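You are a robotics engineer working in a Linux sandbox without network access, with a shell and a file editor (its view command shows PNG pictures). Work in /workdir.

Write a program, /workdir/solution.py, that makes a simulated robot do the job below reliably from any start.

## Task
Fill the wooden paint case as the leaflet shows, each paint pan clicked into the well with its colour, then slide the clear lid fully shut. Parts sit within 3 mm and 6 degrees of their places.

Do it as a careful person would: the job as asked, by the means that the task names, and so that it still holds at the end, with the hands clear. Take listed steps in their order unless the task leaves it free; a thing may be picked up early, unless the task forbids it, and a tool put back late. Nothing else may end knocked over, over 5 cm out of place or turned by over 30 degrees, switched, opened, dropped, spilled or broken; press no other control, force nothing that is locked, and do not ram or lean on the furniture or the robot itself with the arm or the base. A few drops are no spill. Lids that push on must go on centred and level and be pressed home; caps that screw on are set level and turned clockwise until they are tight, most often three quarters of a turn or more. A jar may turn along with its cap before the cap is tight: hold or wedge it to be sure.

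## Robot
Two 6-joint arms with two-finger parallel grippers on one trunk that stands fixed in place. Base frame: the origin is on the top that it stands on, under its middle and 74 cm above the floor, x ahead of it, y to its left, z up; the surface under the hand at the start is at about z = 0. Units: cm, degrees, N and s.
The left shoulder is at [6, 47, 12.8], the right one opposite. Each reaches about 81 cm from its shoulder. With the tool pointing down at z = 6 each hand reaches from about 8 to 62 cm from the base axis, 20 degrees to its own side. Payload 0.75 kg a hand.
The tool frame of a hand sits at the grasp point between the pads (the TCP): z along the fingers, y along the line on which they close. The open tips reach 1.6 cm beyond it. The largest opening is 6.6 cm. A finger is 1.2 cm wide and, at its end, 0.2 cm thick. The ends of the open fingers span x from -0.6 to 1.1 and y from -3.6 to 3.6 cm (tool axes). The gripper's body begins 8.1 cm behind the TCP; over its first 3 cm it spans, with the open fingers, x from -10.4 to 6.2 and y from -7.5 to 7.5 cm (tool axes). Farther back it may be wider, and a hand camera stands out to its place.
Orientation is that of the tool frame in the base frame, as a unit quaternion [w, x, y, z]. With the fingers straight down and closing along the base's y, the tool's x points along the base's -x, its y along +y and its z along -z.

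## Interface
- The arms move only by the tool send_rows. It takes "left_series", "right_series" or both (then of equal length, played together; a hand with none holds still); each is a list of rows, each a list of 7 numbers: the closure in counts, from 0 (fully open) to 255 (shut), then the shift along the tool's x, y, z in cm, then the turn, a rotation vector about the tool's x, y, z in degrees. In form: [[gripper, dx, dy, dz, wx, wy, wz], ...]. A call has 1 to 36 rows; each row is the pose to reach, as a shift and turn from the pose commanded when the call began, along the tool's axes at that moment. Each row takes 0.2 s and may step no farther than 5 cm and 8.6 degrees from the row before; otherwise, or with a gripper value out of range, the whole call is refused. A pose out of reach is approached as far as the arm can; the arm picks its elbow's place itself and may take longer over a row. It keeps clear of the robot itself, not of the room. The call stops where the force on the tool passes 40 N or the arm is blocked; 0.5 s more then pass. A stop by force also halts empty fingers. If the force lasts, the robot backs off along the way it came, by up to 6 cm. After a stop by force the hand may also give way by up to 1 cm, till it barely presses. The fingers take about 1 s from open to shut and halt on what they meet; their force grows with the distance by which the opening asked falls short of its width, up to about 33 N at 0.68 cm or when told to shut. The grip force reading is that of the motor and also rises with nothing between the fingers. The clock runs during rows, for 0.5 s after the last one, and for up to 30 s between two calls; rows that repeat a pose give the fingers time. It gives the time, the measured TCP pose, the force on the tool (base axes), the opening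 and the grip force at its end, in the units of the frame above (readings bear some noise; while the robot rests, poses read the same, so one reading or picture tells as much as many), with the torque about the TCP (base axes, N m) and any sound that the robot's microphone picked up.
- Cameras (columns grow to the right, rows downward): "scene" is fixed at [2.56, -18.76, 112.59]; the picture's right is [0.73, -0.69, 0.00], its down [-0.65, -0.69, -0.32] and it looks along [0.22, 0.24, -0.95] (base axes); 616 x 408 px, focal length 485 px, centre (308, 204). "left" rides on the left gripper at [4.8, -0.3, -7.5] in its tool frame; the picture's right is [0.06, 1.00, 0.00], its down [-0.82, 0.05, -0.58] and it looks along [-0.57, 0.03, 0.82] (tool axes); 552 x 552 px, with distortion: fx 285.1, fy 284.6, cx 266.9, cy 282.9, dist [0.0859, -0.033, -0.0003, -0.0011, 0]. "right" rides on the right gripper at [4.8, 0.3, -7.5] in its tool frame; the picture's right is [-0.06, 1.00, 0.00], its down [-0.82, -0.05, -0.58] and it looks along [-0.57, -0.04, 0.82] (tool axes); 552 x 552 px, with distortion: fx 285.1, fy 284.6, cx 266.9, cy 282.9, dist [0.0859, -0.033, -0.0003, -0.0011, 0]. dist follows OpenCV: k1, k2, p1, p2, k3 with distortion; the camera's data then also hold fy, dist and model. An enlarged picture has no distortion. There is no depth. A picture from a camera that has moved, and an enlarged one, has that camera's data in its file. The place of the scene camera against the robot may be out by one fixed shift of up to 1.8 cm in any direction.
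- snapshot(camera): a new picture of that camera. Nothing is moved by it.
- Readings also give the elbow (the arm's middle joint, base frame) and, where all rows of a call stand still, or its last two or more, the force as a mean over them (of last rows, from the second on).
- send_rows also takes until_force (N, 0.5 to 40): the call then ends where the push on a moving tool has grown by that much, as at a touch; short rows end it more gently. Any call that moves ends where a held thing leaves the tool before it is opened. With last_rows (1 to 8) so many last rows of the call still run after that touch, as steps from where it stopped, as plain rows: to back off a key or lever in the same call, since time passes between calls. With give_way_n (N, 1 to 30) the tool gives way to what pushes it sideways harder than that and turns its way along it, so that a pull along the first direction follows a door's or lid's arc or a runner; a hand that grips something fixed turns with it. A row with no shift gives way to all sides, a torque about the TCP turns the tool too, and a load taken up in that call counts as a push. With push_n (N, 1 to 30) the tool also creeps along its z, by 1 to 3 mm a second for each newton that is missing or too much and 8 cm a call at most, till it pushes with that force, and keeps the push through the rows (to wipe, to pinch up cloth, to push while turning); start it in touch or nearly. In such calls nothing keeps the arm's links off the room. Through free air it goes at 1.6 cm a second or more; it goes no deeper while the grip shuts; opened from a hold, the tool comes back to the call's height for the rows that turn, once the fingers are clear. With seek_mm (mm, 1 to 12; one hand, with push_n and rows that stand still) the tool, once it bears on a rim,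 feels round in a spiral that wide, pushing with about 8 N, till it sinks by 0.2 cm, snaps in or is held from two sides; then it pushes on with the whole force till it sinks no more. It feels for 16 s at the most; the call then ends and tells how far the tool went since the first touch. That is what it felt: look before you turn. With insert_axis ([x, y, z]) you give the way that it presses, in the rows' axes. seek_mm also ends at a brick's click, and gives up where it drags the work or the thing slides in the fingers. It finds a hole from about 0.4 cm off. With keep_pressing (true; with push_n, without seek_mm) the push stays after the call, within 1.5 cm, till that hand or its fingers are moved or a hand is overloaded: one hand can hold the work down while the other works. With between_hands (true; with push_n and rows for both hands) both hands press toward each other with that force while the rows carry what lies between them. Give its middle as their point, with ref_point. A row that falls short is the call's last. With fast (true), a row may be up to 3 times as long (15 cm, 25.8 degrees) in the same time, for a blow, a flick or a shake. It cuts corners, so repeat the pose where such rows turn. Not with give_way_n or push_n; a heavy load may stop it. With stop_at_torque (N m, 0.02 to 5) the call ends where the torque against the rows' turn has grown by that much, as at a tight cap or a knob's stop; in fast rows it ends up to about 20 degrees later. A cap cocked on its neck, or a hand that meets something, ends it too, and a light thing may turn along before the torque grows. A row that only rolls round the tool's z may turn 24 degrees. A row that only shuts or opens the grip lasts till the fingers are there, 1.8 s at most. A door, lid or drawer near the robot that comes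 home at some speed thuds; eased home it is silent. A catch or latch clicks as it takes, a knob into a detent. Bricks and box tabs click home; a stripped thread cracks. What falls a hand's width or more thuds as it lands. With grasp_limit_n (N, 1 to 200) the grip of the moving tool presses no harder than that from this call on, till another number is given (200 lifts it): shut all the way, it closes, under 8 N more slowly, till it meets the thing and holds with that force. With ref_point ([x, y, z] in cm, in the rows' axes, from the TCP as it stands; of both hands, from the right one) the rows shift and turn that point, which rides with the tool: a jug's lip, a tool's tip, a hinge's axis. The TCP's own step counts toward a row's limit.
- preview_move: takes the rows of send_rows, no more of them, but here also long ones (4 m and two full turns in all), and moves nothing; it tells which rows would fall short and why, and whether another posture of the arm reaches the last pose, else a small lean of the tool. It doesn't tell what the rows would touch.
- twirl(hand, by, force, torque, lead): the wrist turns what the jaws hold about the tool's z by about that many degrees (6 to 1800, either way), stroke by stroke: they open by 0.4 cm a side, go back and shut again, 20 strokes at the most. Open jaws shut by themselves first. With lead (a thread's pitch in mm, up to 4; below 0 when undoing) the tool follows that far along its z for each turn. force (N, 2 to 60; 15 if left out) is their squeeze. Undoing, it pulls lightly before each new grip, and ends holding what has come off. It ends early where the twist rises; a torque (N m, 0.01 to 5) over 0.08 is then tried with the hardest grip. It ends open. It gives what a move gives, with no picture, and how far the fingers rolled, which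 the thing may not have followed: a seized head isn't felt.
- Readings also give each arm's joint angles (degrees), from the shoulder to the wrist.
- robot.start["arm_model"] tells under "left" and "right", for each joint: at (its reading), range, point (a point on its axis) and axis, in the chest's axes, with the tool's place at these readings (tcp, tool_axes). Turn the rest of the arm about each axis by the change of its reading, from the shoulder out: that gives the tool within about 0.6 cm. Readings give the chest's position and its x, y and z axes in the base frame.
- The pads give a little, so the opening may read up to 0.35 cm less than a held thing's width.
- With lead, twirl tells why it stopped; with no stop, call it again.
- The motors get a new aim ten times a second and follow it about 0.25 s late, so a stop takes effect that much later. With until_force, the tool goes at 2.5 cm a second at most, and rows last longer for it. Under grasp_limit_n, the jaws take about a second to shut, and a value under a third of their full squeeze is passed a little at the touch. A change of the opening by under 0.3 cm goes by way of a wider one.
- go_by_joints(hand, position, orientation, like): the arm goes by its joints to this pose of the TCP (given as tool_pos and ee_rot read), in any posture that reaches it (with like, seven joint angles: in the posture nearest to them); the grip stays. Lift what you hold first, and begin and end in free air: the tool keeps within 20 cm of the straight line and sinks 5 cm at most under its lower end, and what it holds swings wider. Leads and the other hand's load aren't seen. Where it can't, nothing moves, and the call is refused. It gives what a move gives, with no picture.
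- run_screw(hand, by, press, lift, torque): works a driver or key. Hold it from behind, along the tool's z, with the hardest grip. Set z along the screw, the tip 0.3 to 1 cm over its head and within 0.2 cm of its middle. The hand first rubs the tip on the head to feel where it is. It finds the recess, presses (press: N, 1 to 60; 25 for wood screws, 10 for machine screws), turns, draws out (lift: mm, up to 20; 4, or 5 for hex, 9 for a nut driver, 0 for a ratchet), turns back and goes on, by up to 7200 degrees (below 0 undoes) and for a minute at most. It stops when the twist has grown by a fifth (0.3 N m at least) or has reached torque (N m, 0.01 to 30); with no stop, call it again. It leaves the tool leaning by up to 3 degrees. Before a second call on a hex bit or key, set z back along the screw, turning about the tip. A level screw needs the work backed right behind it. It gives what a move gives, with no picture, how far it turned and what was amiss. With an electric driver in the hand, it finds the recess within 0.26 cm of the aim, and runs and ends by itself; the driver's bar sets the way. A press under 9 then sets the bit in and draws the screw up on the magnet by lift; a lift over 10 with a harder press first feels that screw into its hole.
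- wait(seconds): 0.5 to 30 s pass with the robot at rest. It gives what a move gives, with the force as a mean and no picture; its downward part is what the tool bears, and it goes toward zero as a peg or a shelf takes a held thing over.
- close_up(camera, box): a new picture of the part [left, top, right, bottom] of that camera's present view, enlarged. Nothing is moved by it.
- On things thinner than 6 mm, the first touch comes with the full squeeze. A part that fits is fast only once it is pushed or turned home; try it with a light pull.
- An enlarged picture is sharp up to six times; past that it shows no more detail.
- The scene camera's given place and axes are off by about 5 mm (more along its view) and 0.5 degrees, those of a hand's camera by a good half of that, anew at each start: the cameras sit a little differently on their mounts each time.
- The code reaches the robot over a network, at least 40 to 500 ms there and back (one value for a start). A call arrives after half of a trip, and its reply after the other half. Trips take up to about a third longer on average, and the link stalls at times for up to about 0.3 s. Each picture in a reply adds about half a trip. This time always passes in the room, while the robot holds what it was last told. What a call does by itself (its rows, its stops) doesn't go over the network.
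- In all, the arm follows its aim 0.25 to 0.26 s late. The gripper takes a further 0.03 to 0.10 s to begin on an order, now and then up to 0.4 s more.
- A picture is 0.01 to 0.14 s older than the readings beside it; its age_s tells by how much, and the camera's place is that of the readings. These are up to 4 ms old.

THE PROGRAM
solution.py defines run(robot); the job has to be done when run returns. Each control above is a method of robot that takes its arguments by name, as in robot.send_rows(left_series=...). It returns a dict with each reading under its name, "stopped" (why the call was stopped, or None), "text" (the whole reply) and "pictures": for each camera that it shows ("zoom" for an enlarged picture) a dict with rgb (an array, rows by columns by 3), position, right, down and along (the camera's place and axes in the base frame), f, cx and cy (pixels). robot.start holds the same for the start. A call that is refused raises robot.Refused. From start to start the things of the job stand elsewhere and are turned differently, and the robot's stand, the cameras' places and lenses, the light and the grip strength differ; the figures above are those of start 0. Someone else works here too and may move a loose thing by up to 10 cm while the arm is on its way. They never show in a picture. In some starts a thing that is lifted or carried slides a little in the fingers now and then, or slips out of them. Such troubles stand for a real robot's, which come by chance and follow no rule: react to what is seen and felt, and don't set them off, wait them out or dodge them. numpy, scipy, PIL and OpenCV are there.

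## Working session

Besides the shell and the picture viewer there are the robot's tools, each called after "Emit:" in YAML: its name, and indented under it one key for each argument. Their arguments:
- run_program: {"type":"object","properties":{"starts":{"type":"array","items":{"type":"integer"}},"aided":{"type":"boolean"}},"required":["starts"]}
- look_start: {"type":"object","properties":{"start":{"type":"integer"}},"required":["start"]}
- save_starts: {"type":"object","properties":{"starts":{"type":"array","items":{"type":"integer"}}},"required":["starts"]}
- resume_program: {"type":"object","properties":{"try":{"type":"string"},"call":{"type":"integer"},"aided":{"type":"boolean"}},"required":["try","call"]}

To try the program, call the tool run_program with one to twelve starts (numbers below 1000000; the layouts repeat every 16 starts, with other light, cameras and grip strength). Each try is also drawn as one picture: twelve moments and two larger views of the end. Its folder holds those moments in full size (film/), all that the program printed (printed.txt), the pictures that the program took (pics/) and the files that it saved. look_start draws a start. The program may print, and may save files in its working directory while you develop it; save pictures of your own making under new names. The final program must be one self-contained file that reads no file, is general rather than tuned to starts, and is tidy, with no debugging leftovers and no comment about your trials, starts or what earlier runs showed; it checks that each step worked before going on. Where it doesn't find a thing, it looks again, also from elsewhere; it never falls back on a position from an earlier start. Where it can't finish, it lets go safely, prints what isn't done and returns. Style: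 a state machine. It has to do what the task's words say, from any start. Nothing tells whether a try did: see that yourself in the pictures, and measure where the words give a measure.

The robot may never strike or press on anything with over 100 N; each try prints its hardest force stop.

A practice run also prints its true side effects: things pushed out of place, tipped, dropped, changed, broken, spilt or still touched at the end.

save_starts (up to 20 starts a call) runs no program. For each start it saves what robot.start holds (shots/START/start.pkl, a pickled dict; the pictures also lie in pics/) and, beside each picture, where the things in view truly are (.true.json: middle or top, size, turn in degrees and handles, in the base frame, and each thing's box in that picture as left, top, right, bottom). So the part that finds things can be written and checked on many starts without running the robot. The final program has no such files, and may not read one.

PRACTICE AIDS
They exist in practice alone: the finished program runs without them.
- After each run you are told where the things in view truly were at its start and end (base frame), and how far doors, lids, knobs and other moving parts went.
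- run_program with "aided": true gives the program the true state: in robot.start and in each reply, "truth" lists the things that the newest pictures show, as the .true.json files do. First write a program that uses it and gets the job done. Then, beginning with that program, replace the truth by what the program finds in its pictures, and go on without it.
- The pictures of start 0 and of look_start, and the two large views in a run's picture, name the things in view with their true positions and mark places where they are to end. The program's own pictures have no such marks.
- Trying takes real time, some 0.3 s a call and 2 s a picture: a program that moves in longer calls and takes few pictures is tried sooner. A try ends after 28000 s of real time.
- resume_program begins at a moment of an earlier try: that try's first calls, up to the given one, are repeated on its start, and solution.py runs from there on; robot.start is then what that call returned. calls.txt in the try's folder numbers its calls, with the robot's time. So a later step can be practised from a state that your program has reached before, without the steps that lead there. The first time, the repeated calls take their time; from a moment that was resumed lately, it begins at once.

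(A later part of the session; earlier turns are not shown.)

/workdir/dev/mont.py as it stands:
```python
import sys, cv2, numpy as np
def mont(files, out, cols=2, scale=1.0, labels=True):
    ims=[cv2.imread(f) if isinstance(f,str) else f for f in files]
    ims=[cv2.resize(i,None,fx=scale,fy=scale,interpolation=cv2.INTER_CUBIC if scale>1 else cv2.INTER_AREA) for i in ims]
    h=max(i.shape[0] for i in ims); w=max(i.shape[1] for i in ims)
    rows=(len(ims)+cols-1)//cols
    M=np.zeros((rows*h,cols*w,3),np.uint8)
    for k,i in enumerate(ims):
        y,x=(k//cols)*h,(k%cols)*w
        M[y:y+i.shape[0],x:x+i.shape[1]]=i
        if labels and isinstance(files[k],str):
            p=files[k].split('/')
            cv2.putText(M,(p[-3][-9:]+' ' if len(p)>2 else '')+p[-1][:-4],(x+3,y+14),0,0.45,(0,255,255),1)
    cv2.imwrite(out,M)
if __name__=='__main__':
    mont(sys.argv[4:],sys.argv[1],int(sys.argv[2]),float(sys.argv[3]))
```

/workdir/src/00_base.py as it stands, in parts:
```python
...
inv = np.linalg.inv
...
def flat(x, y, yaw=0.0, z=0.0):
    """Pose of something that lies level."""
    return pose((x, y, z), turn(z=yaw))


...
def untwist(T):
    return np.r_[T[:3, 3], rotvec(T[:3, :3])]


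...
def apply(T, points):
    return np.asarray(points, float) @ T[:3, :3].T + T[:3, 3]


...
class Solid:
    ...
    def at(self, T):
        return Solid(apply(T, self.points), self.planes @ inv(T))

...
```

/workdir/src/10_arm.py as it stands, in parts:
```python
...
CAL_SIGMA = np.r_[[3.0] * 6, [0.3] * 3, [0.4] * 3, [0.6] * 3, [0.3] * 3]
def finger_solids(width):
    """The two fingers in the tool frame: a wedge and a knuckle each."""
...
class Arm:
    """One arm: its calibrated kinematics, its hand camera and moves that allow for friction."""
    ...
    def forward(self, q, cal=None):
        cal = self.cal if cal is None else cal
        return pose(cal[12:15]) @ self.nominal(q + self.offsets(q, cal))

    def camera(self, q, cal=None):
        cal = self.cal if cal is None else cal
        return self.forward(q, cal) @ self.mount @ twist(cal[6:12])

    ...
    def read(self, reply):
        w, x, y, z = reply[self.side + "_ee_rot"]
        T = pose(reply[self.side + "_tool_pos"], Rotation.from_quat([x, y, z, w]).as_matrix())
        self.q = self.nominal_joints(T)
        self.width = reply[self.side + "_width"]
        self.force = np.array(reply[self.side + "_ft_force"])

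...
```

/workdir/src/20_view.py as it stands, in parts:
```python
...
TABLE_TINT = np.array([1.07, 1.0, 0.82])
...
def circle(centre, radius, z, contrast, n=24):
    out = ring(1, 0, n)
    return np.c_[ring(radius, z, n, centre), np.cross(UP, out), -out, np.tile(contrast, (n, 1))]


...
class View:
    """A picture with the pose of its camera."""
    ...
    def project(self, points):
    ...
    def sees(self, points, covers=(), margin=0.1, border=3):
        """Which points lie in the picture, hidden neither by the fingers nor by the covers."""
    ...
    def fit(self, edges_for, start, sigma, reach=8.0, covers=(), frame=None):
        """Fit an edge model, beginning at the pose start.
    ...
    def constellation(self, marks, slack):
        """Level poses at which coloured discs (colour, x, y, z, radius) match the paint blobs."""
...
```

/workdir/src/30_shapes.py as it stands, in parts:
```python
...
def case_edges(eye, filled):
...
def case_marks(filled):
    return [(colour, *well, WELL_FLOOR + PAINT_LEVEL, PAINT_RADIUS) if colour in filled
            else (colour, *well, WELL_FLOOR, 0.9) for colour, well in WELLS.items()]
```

```bash
cd /workdir && cat runs/008_start4/printed.txt | head -30; cat > dev/lib.py <<'EOF'
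import sys,glob,pickle,time
exec(''.join(open(f).read() for f in sorted(glob.glob('/workdir/src/*.py'))))
np.set_printoptions(suppress=True,linewidth=220,precision=2)
sys.path.insert(0,'/workdir/dev')
from mont import mont
class FakeRobot:
    def __init__(s,start): s.start=start
def draw(view,edges,T,img=None,col=(0,255,0),scale=1,covers=(),allpts=False):
    if img is None:
        img=cv2.resize((np.clip(view.rgb,0,1)*255).astype(np.uint8)[:,:,::-1].copy(),None,fx=scale,fy=scale,interpolation=cv2.INTER_CUBIC)
    P=apply(T,edges[:,:3]); 
    if not allpts: P=P[view.sees(P,covers)]
    for u in (view.project(P)+.5)*scale-.5:
        if np.abs(u).max()<5000: cv2.circle(img,(int(round(u[0])),int(round(u[1]))),1 if scale>1 else 0,col,-1)
    return img
EOF
python3 - <<'EOF'
exec(open('/workdir/dev/lib.py').read())
L=pickle.load(open('/workdir/runs/008_start4/log.pkl','rb'))
print(L['truth'])
for s in L['shots']: print(s[0],s[1],s[2],s[3])
mont([s[4]['rgb'][:,:,::-1].copy() for s in L['shots'][:32]],'/workdir/tmp/a.png',8,0.45)
EOF
```

```text
{'wooden paint case': {'name': 'wooden paint case', 'centre': [34.0, 4.0, 2.2], 'size': [23.0, 17.2, 4.3], 'yaw': -90.0, 'tilt': 0, 'foot_top_z': [0.0, 4.3]}, 'mixing palette': {'name': 'mixing palette', 'centre': [19.7, -28.6, 0.8], 'size': [4.0, 8.6, 1.5], 'yaw': -32.0, 'tilt': 0, 'foot_top_z': [0.0, 1.5]}, 'paint brush': {'name': 'paint brush', 'centre': [38.6, -13.4, 0.6], 'size': [14.0, 1.2, 1.2], 'yaw': -165.0, 'tilt': 0, 'foot_top_z': [0.0, 1.2]}, 'eraser': {'name': 'eraser', 'centre': [25.1, -12.7, 0.8], 'size': [4.2, 2.0, 1.5], 'yaw': 171.0, 'tilt': 0, 'foot_top_z': [0.0, 1.5]}, 'clear sliding lid': {'name': 'clear sliding lid', 'centre': [38.3, -38.9, 1.1], 'size': [21.9, 16.0, 2.1], 'yaw': 113.0, 'tilt': 0, 'foot_top_z':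 [0.0, 2.1]}, 'yellow paint pan': {'name': 'yellow paint pan', 'centre': [22.0, 20.3, 0.8], 'size': [3.2, 3.2, 1.5], 'yaw': -151.0, 'tilt': 0, 'foot_top_z': [0.0, 1.5]}, 'orange paint pan': {'name': 'orange paint pan', 'centre': [30.6, 29.0, 0.8], 'size': [3.2, 3.2, 1.5], 'yaw': 108.0, 'tilt': 0, 'foot_top_z': [0.0, 1.5]}, 'red paint pan': {'name': 'red paint pan', 'centre': [21.9, -3.7, 0.8], 'size': [3.2, 3.2, 1.5], 'yaw': -70.0, 'tilt': 0, 'foot_top_z': [0.0, 1.5]}, 'purple paint pan': {'name': 'purple paint pan', 'centre': [17.7, 4.7, 0.8], 'size': [3.2, 3.2, 1.5], 'yaw': -128.0, 'tilt': 0, 'foot_top_z': [0.0, 1.5]}, 'blue paint pan': {'name': 'blue paint pan', 'centre': [41.9, 26.1, 0.8], 'size': [3.2, 3.2, 1.5], 'yaw': 13.0, 'tilt': 0, 'foot_top_z': [0.0, 1.5]}, 'green paint pan': {'name': 'green paint pan', 'centre': [34.3, 21.9, 0.8], 'size': [3.2, 3.2, 1.5], 'yaw': -78.0, 'tilt': 0, 'foot_top_z': [0.0, 1.5]}, 'leaflet': {'name': 'leaflet', 'centre': [61.1, 4.0, 13.3], 'size': [42.0, 19.3, 26.5], 'yaw': -90.0, 'tilt': 0, 'foot_top_z': [0.0, 26.5]}, 'taped stock carton': {'name': 'taped stock carton', 'centre': [63.5, -45.0, 6.5], 'size': [20.0, 15.0, 13.0], 'yaw': -88.0, 'tilt': 0, 'foot_top_z': [0.0, 13.0]}}
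left survey [ -0.49 -30.   111.57  -0.11  98.09  -0.62] 6.57
left survey [ -0.49 -30.   111.57  -0.11  98.09  -0.62] 6.57
left survey [ -0.49 -30.   111.57  -0.11  98.09  -0.62] 6.57
left survey [ -0.49 -30.   111.57  -0.11  98.09  -0.62] 6.57
left survey [-69.9   24.18  42.13  -0.11 114.03   0.26] 6.57
left survey [-44.89  24.07  42.21   0.02 113.97  -0.22] 6.57
left survey [-19.99  15.45  55.72  -0.04 109.05   0.15] 6.57
left survey [-45.    -7.43  88.36   0.04  74.43  -0.37] 6.57
left case [-56.97  14.76  76.2    0.15  89.25   0.  ] 6.57
left case [-57.05  32.97  55.16  -0.19  92.04 -89.8 ] 6.57
left case [ -57.07   33.53   62.11    0.03   84.73 -149.82] 6.57
left case [-57.02  14.35  97.93  -0.19  43.07   0.05] 6.57
left case [-57.03  33.49  63.83   0.2   82.79  -0.08] 6.57
left case [-57.01  33.74  61.95   0.08  85.    89.63] 6.57
left case [-56.95  33.23  54.22  -0.07  92.79 149.98] 6.57
left case [-57.01  27.16  69.04   0.09  94.02   0.24] 6.57
right survey [ -0.32 -29.88 111.82   0.12  97.72  -0.3 ] 6.61
right survey [ -0.32 -29.88 111.82   0.12  97.72  -0.3 ] 6.61
right survey [ -0.32 -29.88 111.82   0.12  97.72  -0.3 ] 6.61
right survey [ -0.32 -29.88 111.82   0.12  97.72  -0.3 ] 6.61
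right survey [ 70.11  24.18  42.41  -0.02 113.98   0.05] 6.61
right survey [ 44.8   23.86  42.88  -0.02 113.52   0.02] 6.61
right survey [ 19.97  15.43  55.66  -0.22 109.05  -0.14] 6.61
right survey [45.13 -7.52 88.4  -0.01 74.49  0.13] 6.61
right case [61.34 30.85 51.05 -0.14 98.32  0.14] 6.61
right case [ 61.31  36.82  49.77  -0.13  77.72 -90.05] 6.61
right case [  61.34   44.86   41.91   -0.1    85.45 -149.82] 6.61
right case [61.26 26.93 78.56  0.03 50.08 -0.02] 6.61
right case [61.32 44.69 44.17 -0.09 83.33 -0.03] 6.61
right case [61.28 45.   40.69  0.07 86.27 89.6 ] 6.61
right case [ 61.24  36.92  49.95   0.12  77.59 149.68] 6.61
right case [ 61.28  46.92  34.4   -0.04 108.72   0.21] 6.61
right mixing palette [ 53.4  -17.8  136.07  -0.12  61.78   0.07] 6.61
right mixing palette [ 53.41 -17.67 136.11  -0.16  61.64  90.21] 6.61
right paint brush [45.89 24.9  82.09 -0.02 73.27 -0.  ] 6.61
right paint brush [45.92 25.03 81.4  -0.09 73.78 89.74] 6.61
right eraser [ 60.87  11.52 102.37  -0.22  66.23   0.29] 6.61
right eraser [ 60.86  11.5  102.39  -0.15  66.19  89.75] 6.61
right clear sliding lid [ 24.39   0.59 116.66   0.05  62.97   0.01] 6.61
right clear sliding lid [ 24.36   0.63 116.72   0.15  62.87  89.29] 6.61
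left yellow paint pan [-59.18  -2.36 120.51   0.11  61.91  -0.  ] 6.57
left yellow paint pan [-59.02  -2.24 120.52   0.07  61.94 -90.02] 6.57
right red paint pan [69.84 23.58 84.15 -0.06 72.59 -0.03] 6.61
right red paint pan [69.82 23.59 84.02 -0.04 72.61 89.98] 6.61
left blue paint pan [-30.25  15.52  96.66  -0.1   68.16   0.06] 6.57
left blue paint pan [-30.21  15.58  96.52  -0.15  68.11 -89.74] 6.57
left green paint pan [-41.65   9.03 106.23  -0.02  65.09  -0.06] 6.57
left green paint pan [-41.6    9.1  105.78   0.1   65.33 -90.05] 6.57
```

View /workdir/tmp/a.png

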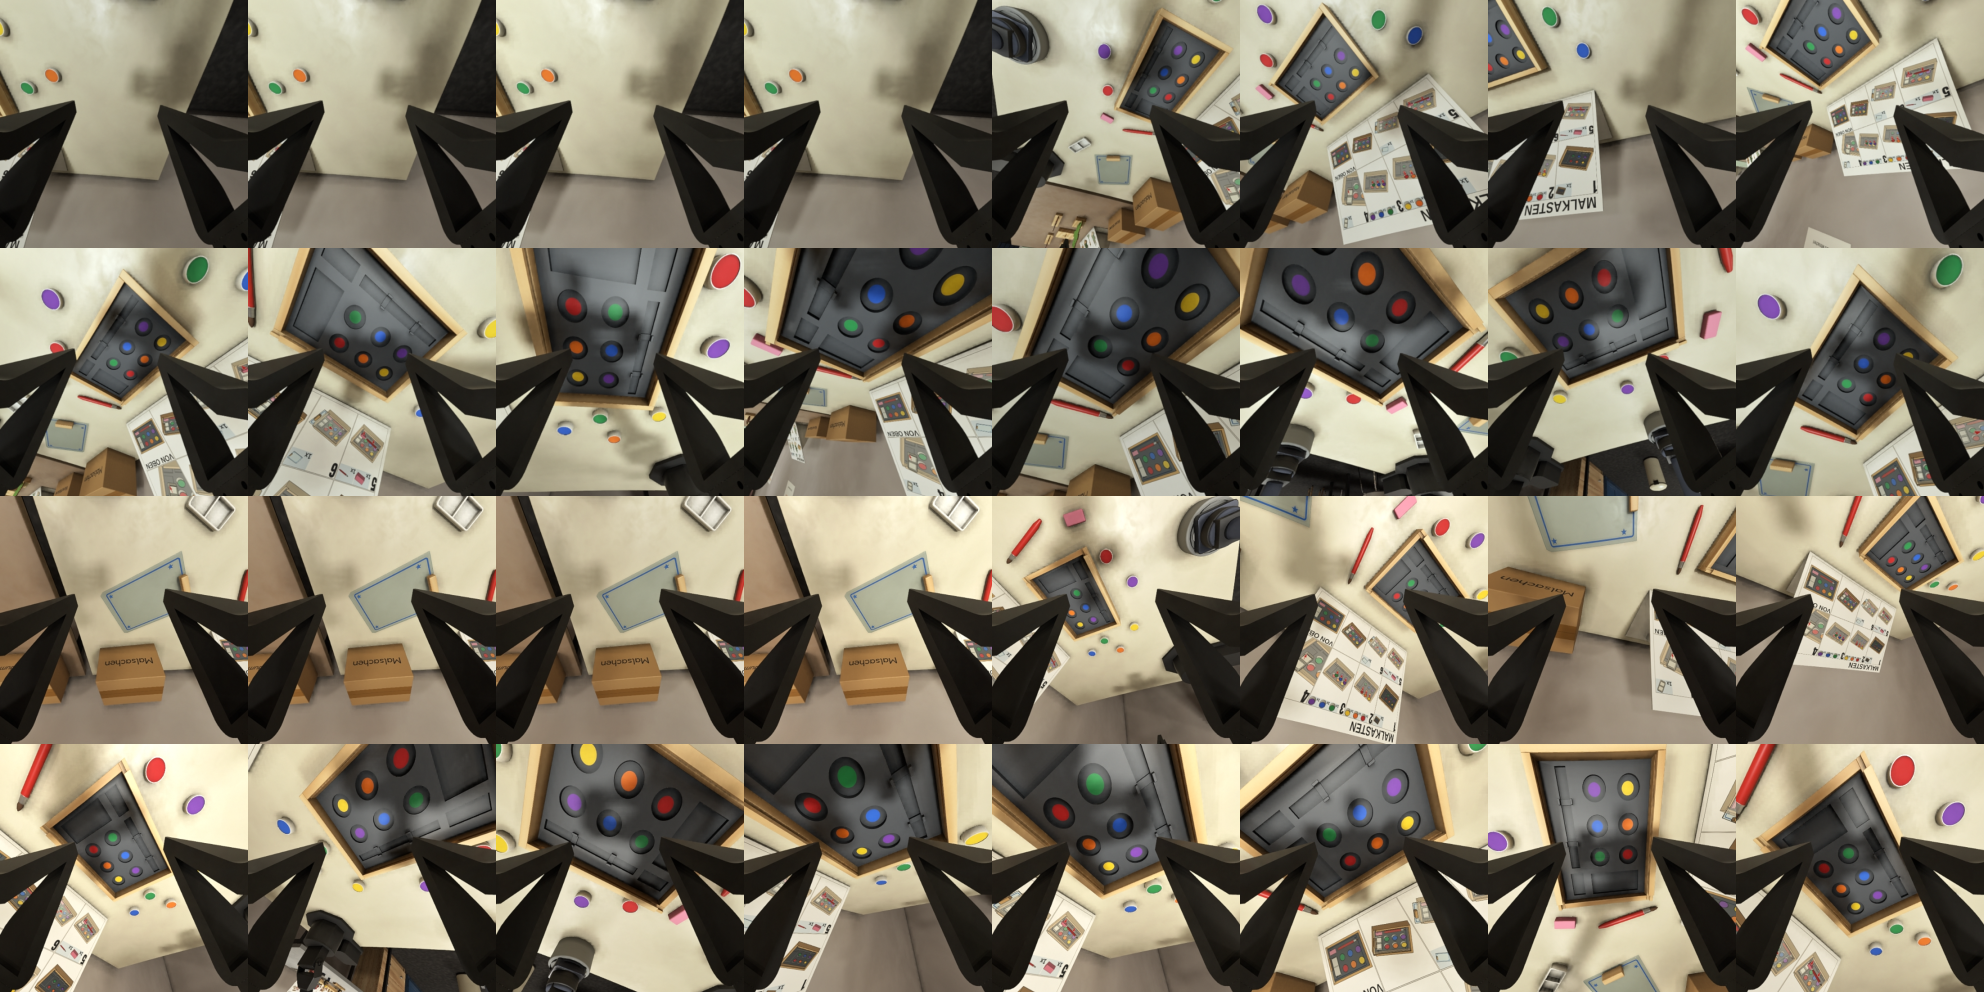

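```bash
cd /workdir && cat > dev/t_case.py <<'EOF'
exec(open('/workdir/dev/lib.py').read())
def table_balance(pics):
    r=[]
    for p in pics:
        px=p['rgb'][:240:3,::3].reshape(-1,3).astype(float); v=px.max(1); s=1-px.min(1)/np.maximum(v,1)
        k=(v>110)&(v<250)&(s<.38); r.append(px[k]/px[k][:,1:2])
    m=np.median(np.concatenate(r),0); return TABLE_TINT/m
def load(st,run='008'):
    L=pickle.load(open(f'/workdir/runs/{run}_start{st}/log.pkl','rb')); R=FakeRobot(L['start'])
    arms={s:Arm(R,s) for s in('left','right')}
    for s,a in arms.items(): a.balance=table_balance([x[4] for x in L['shots'] if x[0]==s and x[1]=='survey'])
    return L,arms
def mkview(a,q,w,p):
    T=a.forward(q); return View(p,a.camera(q),a.balance,[f.at(T) for f in finger_solids(w)])
if __name__=='__main__':
  for st in (4,9,10):
    L,arms=load(st); t=L['truth']['wooden paint case']; print(st,t['centre'],t['yaw'],[a.balance for a in arms.values()]); ims=[]
    for side,tag,q,w,p in L['shots']:
        if tag not in('survey','case'): continue
        a=arms[side]; t0=time.time(); v=mkview(a,q,w,p); g=v.constellation(case_marks(()),0.25); t1=time.time()
        if not g: print(side,tag,'none'); continue
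        n,T=g[0]
        f=v.fit(lambda e:case_edges(e,()),T,[1.5,1.5,2,4,4,5],14)
        print(side,tag,len(g),n,untwist(T)[[0,1,5]],'fit',untwist(f.pose),round(f.score,2),f.count,round(t1-t0,2),round(time.time()-t1,2))
        ims.append(draw(v,case_edges(apply(inv(f.pose),v.eye),()),f.pose))
    mont(ims,f'/workdir/tmp/c{st}.png',6,0.6)
EOF
python3 dev/t_case.py
```

```text
4 [34.0, 4.0, 2.2] -90.0 [array([1.05, 1.  , 0.95]), array([1.02, 1.  , 0.97])]
left survey none
left survey none
left survey none
left survey none
left survey 1 6 [ 35.46   5.   -89.7 ] fit [ 35.36   5.02   0.28   2.66   0.1  -89.05] 0.92 688 0.03 0.04
left survey 1 6 [ 35.06   5.16 -89.07] fit [ 35.11   5.02  -0.75   2.75   0.92 -88.86] 0.91 696 0.03 0.04
left survey 1 3 [ 34.79   5.89 -88.49] fit [ 34.59   5.16  -1.59   2.11   2.26 -89.17] 0.95 302 0.03 0.03
left survey 1 6 [ 34.85   5.41 -90.36] fit [ 35.06   5.11  -0.8    2.66   1.06 -89.67] 0.97 701 0.02 0.04
left case 1 6 [ 34.9    4.64 -90.81] fit [ 35.02   4.63  -0.27   3.09   0.67 -90.05] 0.97 734 0.02 0.04
left case 1 6 [ 35.17   4.81 -90.3 ] fit [ 35.22   4.83  -0.11   3.17   0.4  -89.95] 0.94 664 0.02 0.04
left case 1 6 [ 34.81   5.01 -90.47] fit [ 34.85   5.02  -0.14   3.36   0.57 -90.34] 0.92 533 0.03 0.03
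left case 1 5 [ 34.17   3.95 -92.51] fit [ 34.26   3.88  -0.18   2.38   0.85 -91.28] 0.96 550 0.03 0.04
left case 1 6 [ 34.56   4.14 -90.93] fit [ 34.61   4.16  -0.12   2.96   0.68 -90.4 ] 0.93 525 0.03 0.03
left case 1 5 [ 34.17   4.57 -90.12] fit [ 34.18   4.61  -0.13   3.04   0.97 -90.31] 0.92 541 0.03 0.03
left case 1 6 [ 34.52   5.18 -89.78] fit [ 34.53   5.23  -0.14   3.2    0.88 -90.08] 0.88 588 0.03 0.04
left case 1 5 [ 34.68   4.4  -91.05] fit [ 34.79   4.4   -0.21   3.27   0.72 -90.41] 0.95 623 0.03 0.03
right survey none
right survey none
right survey none
right survey none
right survey 1 5 [ 34.99   2.36 -89.78] fit [ 35.06   2.39  -0.07  -0.31  -2.4  -90.29] 0.86 604 0.03 0.04
right survey none
right survey none
right survey 1 6 [ 34.1    1.26 -89.44] fit [ 34.38   2.34  -1.28  -1.22  -2.03 -89.88] 0.93 740 0.03 0.04
right case 1 6 [ 34.55   2.56 -89.33] fit [ 34.65   2.69  -0.25  -0.7   -2.38 -89.85] 0.96 728 0.03 0.04
right case 1 6 [ 34.96   3.15 -89.63] fit [ 34.98   3.18  -0.13  -0.64  -2.41 -89.75] 0.88 551 0.04 0.16
right case 1 6 [ 34.8    3.75 -89.71] fit [ 34.82   3.73  -0.06  -0.5   -2.42 -89.76] 0.93 562 0.03 0.04
right case 1 6 [ 34.     2.8  -88.26] fit [ 34.22   3.14  -0.43  -0.79  -2.2  -89.04] 0.9 508 0.03 0.06
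right case 1 6 [ 34.34   2.99 -88.88] fit [ 34.39   3.07  -0.16  -0.81  -2.21 -89.44] 0.91 488 0.06 0.04
right case 1 6 [ 34.08   3.54 -89.17] fit [ 34.14   3.54  -0.11  -0.54  -2.18 -89.7 ] 0.94 567 0.04 0.05
right case 1 6 [ 34.43   3.75 -89.47] fit [ 34.47   3.72  -0.08  -0.39  -2.18 -89.48] 0.91 648 0.03 0.06
right case 1 6 [ 34.47   2.98 -89.44] fit [ 34.48   2.99  -0.    -0.9   -2.34 -89.82] 0.96 662 0.06 0.06
9 [36.9, 3.0, 2.2] -101.0 [array([0.99, 1.  , 0.91]), array([0.96, 1.  , 0.98])]
left survey none
left survey none
left survey none
left survey none
left survey 1 5 [ 38.08   0.89 -97.95] fit [ 37.88   0.88   0.52  -0.12  -4.67 -98.55] 0.92 611 0.03 0.04
left survey 1 5 [ 39.06   1.44 -98.79] fit [ 39.14   1.45   0.11   1.76  -3.97 -98.4 ] 0.97 660 0.03 0.04
left survey 1 4 [ 39.74   3.12 -99.82] fit [ 39.95   2.62  -0.77   3.3   -2.5  -98.58] 0.96 331 0.03 0.03
left survey 1 6 [ 39.17   0.78 -99.18] fit [ 38.85   1.39   0.98   1.34  -4.01 -99.01] 0.98 793 0.03 0.04
left case 1 6 [ 38.18   1.34 -98.73] fit [ 38.1    1.46   0.37   1.33  -4.43 -98.83] 0.98 684 0.03 0.04
left case 1 6 [ 37.32   1.56 -98.49] fit [ 37.43   1.56  -0.2    1.41  -4.33 -98.92] 0.97 635 0.03 0.04
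left case 1 5 [ 37.09   1.56 -98.82] fit [ 37.15   1.54  -0.09   1.36  -4.47 -99.05] 0.92 507 0.03 0.04
left case 1 6 [ 37.38   1.23 -99.23] fit [ 37.09   1.52   0.52   0.42  -3.94 -99.86] 0.98 580 0.03 0.04
left case 1 6 [ 37.18   1.66 -98.99] fit [ 37.29   1.61  -0.15   1.07  -4.14 -99.19] 0.94 570 0.03 0.04
left case 1 5 [ 37.27   1.5  -99.58] fit [ 37.32   1.43  -0.19   1.32  -4.03 -99.2 ] 0.91 571 0.03 0.04
left case 1 6 [ 37.32   1.34 -99.05] fit [ 37.38   1.31  -0.16   1.25  -4.02 -98.92] 0.9 590 0.03 0.04
left case 2 6 [ 37.52   1.7  -99.42] fit [ 37.63   1.74  -0.     1.56  -4.08 -99.32] 0.94 582 0.03 0.04
right survey none
right survey none
right survey none
right survey none
right survey 1 4 [  36.12    4.5  -101.61] fit [  36.01    4.46    0.1     0.57    2.57 -101.21] 0.79 522 0.03 0.04
right survey 1 4 [  37.08    5.13 -101.11] fit [  36.91    4.71    0.72    1.69    2.05 -101.23] 0.89 424 0.03 0.04
right survey none
right survey 1 6 [  37.27    6.17 -101.87] fit [  36.79    4.79    1.4     1.49    2.66 -101.39] 0.93 681 0.03 0.04
right case 1 6 [  36.67    4.43 -102.13] fit [  36.52    4.28    0.32    0.81    2.54 -101.48] 0.94 700 0.03 0.04
right case 1 6 [  36.08    4.01 -101.6 ] fit [  36.08    3.94    0.27    0.58    2.12 -101.62] 0.9 615 0.06 0.11
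right case 1 6 [  36.2    3.5 -101.4] fit [  36.2     3.53    0.16    0.99    1.88 -101.61] 0.92 586 0.04 0.06
right case 1 6 [  36.91    4.42 -102.75] fit [  36.6     3.96    0.53    0.53    2.89 -101.84] 0.92 502 0.04 0.06
right case 1 6 [  36.65    4.15 -102.26] fit [  36.53    4.02    0.25    0.68    2.72 -101.54] 0.93 500 0.03 0.04
right case 1 6 [  36.85    3.71 -102.13] fit [  36.75    3.72    0.2     1.39    2.43 -101.52] 0.94 538 0.03 0.04
right case 1 6 [  36.5     3.61 -102.12] fit [  36.46    3.64    0.24    1.41    2.25 -101.67] 0.91 610 0.03 0.04
right case 1 6 [  36.69    4.31 -102.42] fit [  36.55    4.12    0.29    0.8     2.6  -101.6 ] 0.93 646 0.03 0.04
10 [35.3, 0.5, 2.2] -92.0 [array([0.98, 1.  , 0.95]), array([0.96, 1.  , 0.98])]
left survey none
left survey none
left survey none
left survey none
left survey 1 6 [ 37.04   2.82 -90.58] fit [ 36.94   2.88   0.21   3.56   0.75 -89.69] 0.92 654 0.03 0.04
left survey 1 6 [ 36.34   2.68 -89.84] fit [ 36.41   2.49  -0.81   2.87   2.19 -89.71] 0.95 695 0.03 0.04
left survey 1 3 [ 36.31   2.83 -89.12] fit [ 36.15   1.99  -1.64   2.01   2.77 -89.75] 0.97 247 0.02 0.03
left survey 1 6 [ 35.81   2.79 -90.71] fit [ 36.09   2.28  -1.05   1.86   2.03 -90.21] 0.97 762 0.03 0.04
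left case 1 6 [ 36.26   2.14 -91.38] fit [ 36.37   2.14  -0.25   3.43   1.47 -90.46] 0.97 739 0.03 0.04
left case 1 5 [ 35.7    1.72 -91.02] fit [ 35.73   1.77  -0.12   2.69   1.99 -90.47] 0.95 647 0.03 0.04
left case 1 6 [ 35.7    1.46 -90.63] fit [ 35.72   1.45  -0.05   2.45   1.67 -90.42] 0.91 533 0.03 0.04
left case 1 5 [ 35.48   1.4  -92.53] fit [ 35.62   1.3   -0.29   2.33   1.75 -91.3 ] 0.96 540 0.03 0.04
left case 1 6 [ 35.9    1.43 -91.32] fit [ 35.91   1.47  -0.05   3.32   1.57 -90.57] 0.92 509 0.03 0.04
left case 1 5 [ 35.9    1.32 -90.42] fit [ 35.93   1.37  -0.03   2.97   1.12 -90.54] 0.94 538 0.03 0.03
left case 1 5 [ 35.71   1.5  -90.27] fit [ 35.69   1.57  -0.2    2.18   1.59 -90.47] 0.91 599 0.03 0.04
left case 1 6 [ 36.19   1.79 -91.17] fit [ 36.24   1.8   -0.09   3.87   1.52 -90.61] 0.92 629 0.03 0.04
right survey none
right survey none
right survey none
right survey none
right survey 1 5 [ 34.91  -0.8  -89.02] fit [ 35.28  -0.58  -0.79  -2.63  -0.97 -89.72] 0.91 644 0.03 0.04
right survey 1 5 [ 34.42  -0.92 -90.23] fit [ 34.32  -0.67  -0.48  -2.73   0.43 -89.72] 0.94 587 0.03 0.03
right survey none
right survey 1 6 [ 34.41  -1.73 -90.05] fit [ 34.67  -0.86  -1.13  -2.65  -0.74 -90.04] 0.95 740 0.03 0.04
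right case 1 6 [ 35.04  -0.73 -89.71] fit [ 35.23  -0.42  -0.59  -2.68  -0.39 -89.87] 0.96 724 0.03 0.04
right case 1 6 [ 35.22  -0.57 -90.11] fit [ 35.17  -0.49  -0.35  -2.68  -0.91 -89.98] 0.93 638 0.03 0.04
right case 1 6 [ 35.16  -0.61 -89.91] fit [ 35.08  -0.64  -0.27  -2.79  -0.52 -89.79] 0.95 586 0.03 0.03
right case 1 6 [ 35.59  -0.81 -89.28] fit [ 35.89  -0.39  -0.54  -2.6   -1.58 -90.05] 0.96 543 0.03 0.03
right case 1 6 [ 35.68  -0.4  -89.48] fit [ 35.74  -0.29  -0.25  -2.85  -0.33 -89.8 ] 0.92 509 0.03 0.03
right case 1 6 [ 35.64  -0.82 -89.43] fit [ 35.71  -0.86  -0.25  -2.65  -0.52 -89.9 ] 0.94 601 0.03 0.04
right case 1 6 [ 35.31  -0.99 -89.9 ] fit [ 35.33  -1.08  -0.4   -2.58  -0.82 -89.98] 0.92 638 0.03 0.03
right case 1 6 [ 35.26  -0.49 -89.79] fit [ 35.38  -0.25  -0.42  -3.03  -0.04 -89.99] 0.98 667 0.03 0.04
```

```bash
cd /workdir && cat > dev/t_cal.py <<'EOF'
exec(open('/workdir/dev/t_case.py').read().split("if __name__")[0])
def observe(a,q,w,p,T=None):
    v=mkview(a,q,w,p)
    if T is None:
        g=v.constellation(case_marks(()),0.25)
        if not g: return None
        T=g[0][1]
    f=v.fit(lambda e:case_edges(e,()),T,[1.5,1.5,2,4,4,5],14)
    f=v.fit(lambda e:case_edges(e,()),f.pose,[1.5,1.5,2,4,4,5],2.5)
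    cov=inv(f.weight)*1.0+np.diag(np.square([.01,.01,.01,.04,.04,.03]))
    return a,q,inv(f.pose)@v.pose,np.linalg.cholesky(inv(cov)).T
def bundle(arms,obs,c0,sig=CAL_SIGMA):
    A=list(arms.values()); n=len(sig)
    def res(x,raw=False):
        Ci=inv(flat(*x[:3])); out=[]
        for a,q,S,W in obs:
            k=A.index(a); r=untwist(Ci@a.camera(q,x[3+n*k:3+n*k+n])@inv(S)); out.append(r if raw else W@r)
        return np.array(out) if raw else np.r_[np.concatenate(out),x[3:]/np.tile(sig,2)]
    r=least_squares(res,np.r_[c0,A[0].cal,A[1].cal],method='lm')
    for k,a in enumerate(A): a.cal=r.x[3+n*k:3+n*k+n]
    return r.x[:3],res(r.x,True),np.sqrt(np.diag(inv(r.jac.T@r.jac))),r
def calibrated(st,run='008',verbose=False,sel=None):
    L,arms=load(st,run); t=L['truth']['wooden paint case']
    obs=[observe(arms[s],q,w,p) for s,tag,q,w,p in L['shots'] if tag in('survey','case')]; obs=[o for o in obs if o]
    t0=time.time(); c,R,sd,r=bundle(arms,obs,[*t['centre'][:2],t['yaw']])
    if verbose:
        print(st,t['centre'],t['yaw'],'->',c,'sd',sd[:3],'chi',round(2*r.cost/len(r.fun),2),round(time.time()-t0,2))
        print('  rms',R.std(0).round(3),'max',np.abs(R).max(0))
        for k,a in enumerate(arms.values()): print('  ',a.cal); print('     sd',sd[3+18*k:21+18*k])
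    return L,arms,flat(*c),obs
if __name__=='__main__':
    ims=[]
    for st in (4,9,10):
        L,arms,C,obs=calibrated(st,verbose=True)
        for s,tag,q,w,p in (L['shots'][0],L['shots'][16]):
            a=arms[s]; v=mkview(a,q,w,p); img=cv2.resize(p['rgb'][:,:,::-1],None,fx=2,fy=2,interpolation=cv2.INTER_CUBIC); img=np.clip(img*1.3+20,0,255).astype(np.uint8)
            for f in v.hand:
                u=(v.project(f.points)+.5)*2-.5; cv2.polylines(img,[cv2.convexHull(u.astype(np.int32))],True,(0,255,0),1)
            ims.append(img[380:800,100:1000])
    mont(ims,'/workdir/tmp/a.png',2,1)
EOF
python3 dev/t_cal.py
```

```text
4 [34.0, 4.0, 2.2] -90.0 -> [ 34.45   3.95 -89.87] sd [0.43 0.49 0.5 ] chi 1.72 0.57
  rms [0.02 0.03 0.02 0.18 0.08 0.07] max [0.03 0.06 0.05 0.48 0.24 0.16]
   [ 1.03  0.03 -0.23 -2.91 -1.22  0.86  0.22 -0.23 -0.23  0.1   0.07  0.03  0.01  0.22  0.22  0.15  0.29  0.17]
     sd [0.5  0.12 0.21 0.02 0.04 0.39 0.04 0.04 0.06 0.03 0.23 0.32 0.59 0.42 0.08 0.09 0.2  0.12]
   [-0.62 -0.12 -0.48  1.9  -0.75 -0.31  0.11  0.23  0.3  -0.13  0.02 -0.01 -0.01 -0.22  0.03  0.24  0.1   0.13]
     sd [0.5  0.16 0.24 0.03 0.09 0.4  0.03 0.05 0.08 0.03 0.23 0.32 0.59 0.42 0.11 0.09 0.2  0.15]
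9 [36.9, 3.0, 2.2] -101.0 -> [  36.01    3.04 -100.14] sd [0.43 0.5  0.5 ] chi 1.77 0.66
  rms [0.02 0.03 0.04 0.14 0.14 0.08] max [0.06 0.07 0.1  0.26 0.39 0.24]
   [ 0.75 -0.07 -0.26 -1.5   3.47  1.64 -0.13  0.21 -0.35  0.01 -0.01  0.05  0.04 -0.04 -0.17  0.11  0.5  -0.46]
     sd [0.5  0.12 0.22 0.02 0.05 0.39 0.03 0.04 0.06 0.03 0.23 0.32 0.59 0.42 0.08 0.08 0.21 0.12]
   [ 0.71 -0.11  0.35 -1.44  1.16 -0.88 -0.02 -0.23 -0.24 -0.11 -0.25 -0.19 -0.04  0.04 -0.04  0.04  0.1  -0.17]
     sd [0.5  0.13 0.23 0.03 0.08 0.4  0.04 0.05 0.07 0.03 0.23 0.32 0.59 0.42 0.09 0.09 0.2  0.14]
10 [35.3, 0.5, 2.2] -92.0 -> [ 36.1    0.47 -91.76] sd [0.42 0.5  0.5 ] chi 2.08 0.62
  rms [0.03 0.02 0.03 0.13 0.09 0.06] max [0.08 0.05 0.1  0.39 0.22 0.1 ]
   [ 0.91  0.38 -0.26 -2.3  -1.68  2.07  0.03 -0.09  0.04 -0.08 -0.37 -0.22  0.03  0.08  0.07 -0.46  0.12 -0.15]
     sd [0.5  0.12 0.22 0.02 0.06 0.39 0.03 0.04 0.06 0.03 0.23 0.32 0.59 0.42 0.08 0.08 0.19 0.12]
   [ 0.2  -0.34 -0.34 -0.38 -2.16  2.04  0.13 -0.3  -0.22 -0.04 -0.14 -0.07 -0.03 -0.08 -0.09  0.1   0.22  0.04]
     sd [0.5  0.13 0.22 0.03 0.06 0.39 0.04 0.05 0.06 0.03 0.23 0.32 0.59 0.42 0.09 0.08 0.2  0.13]
```

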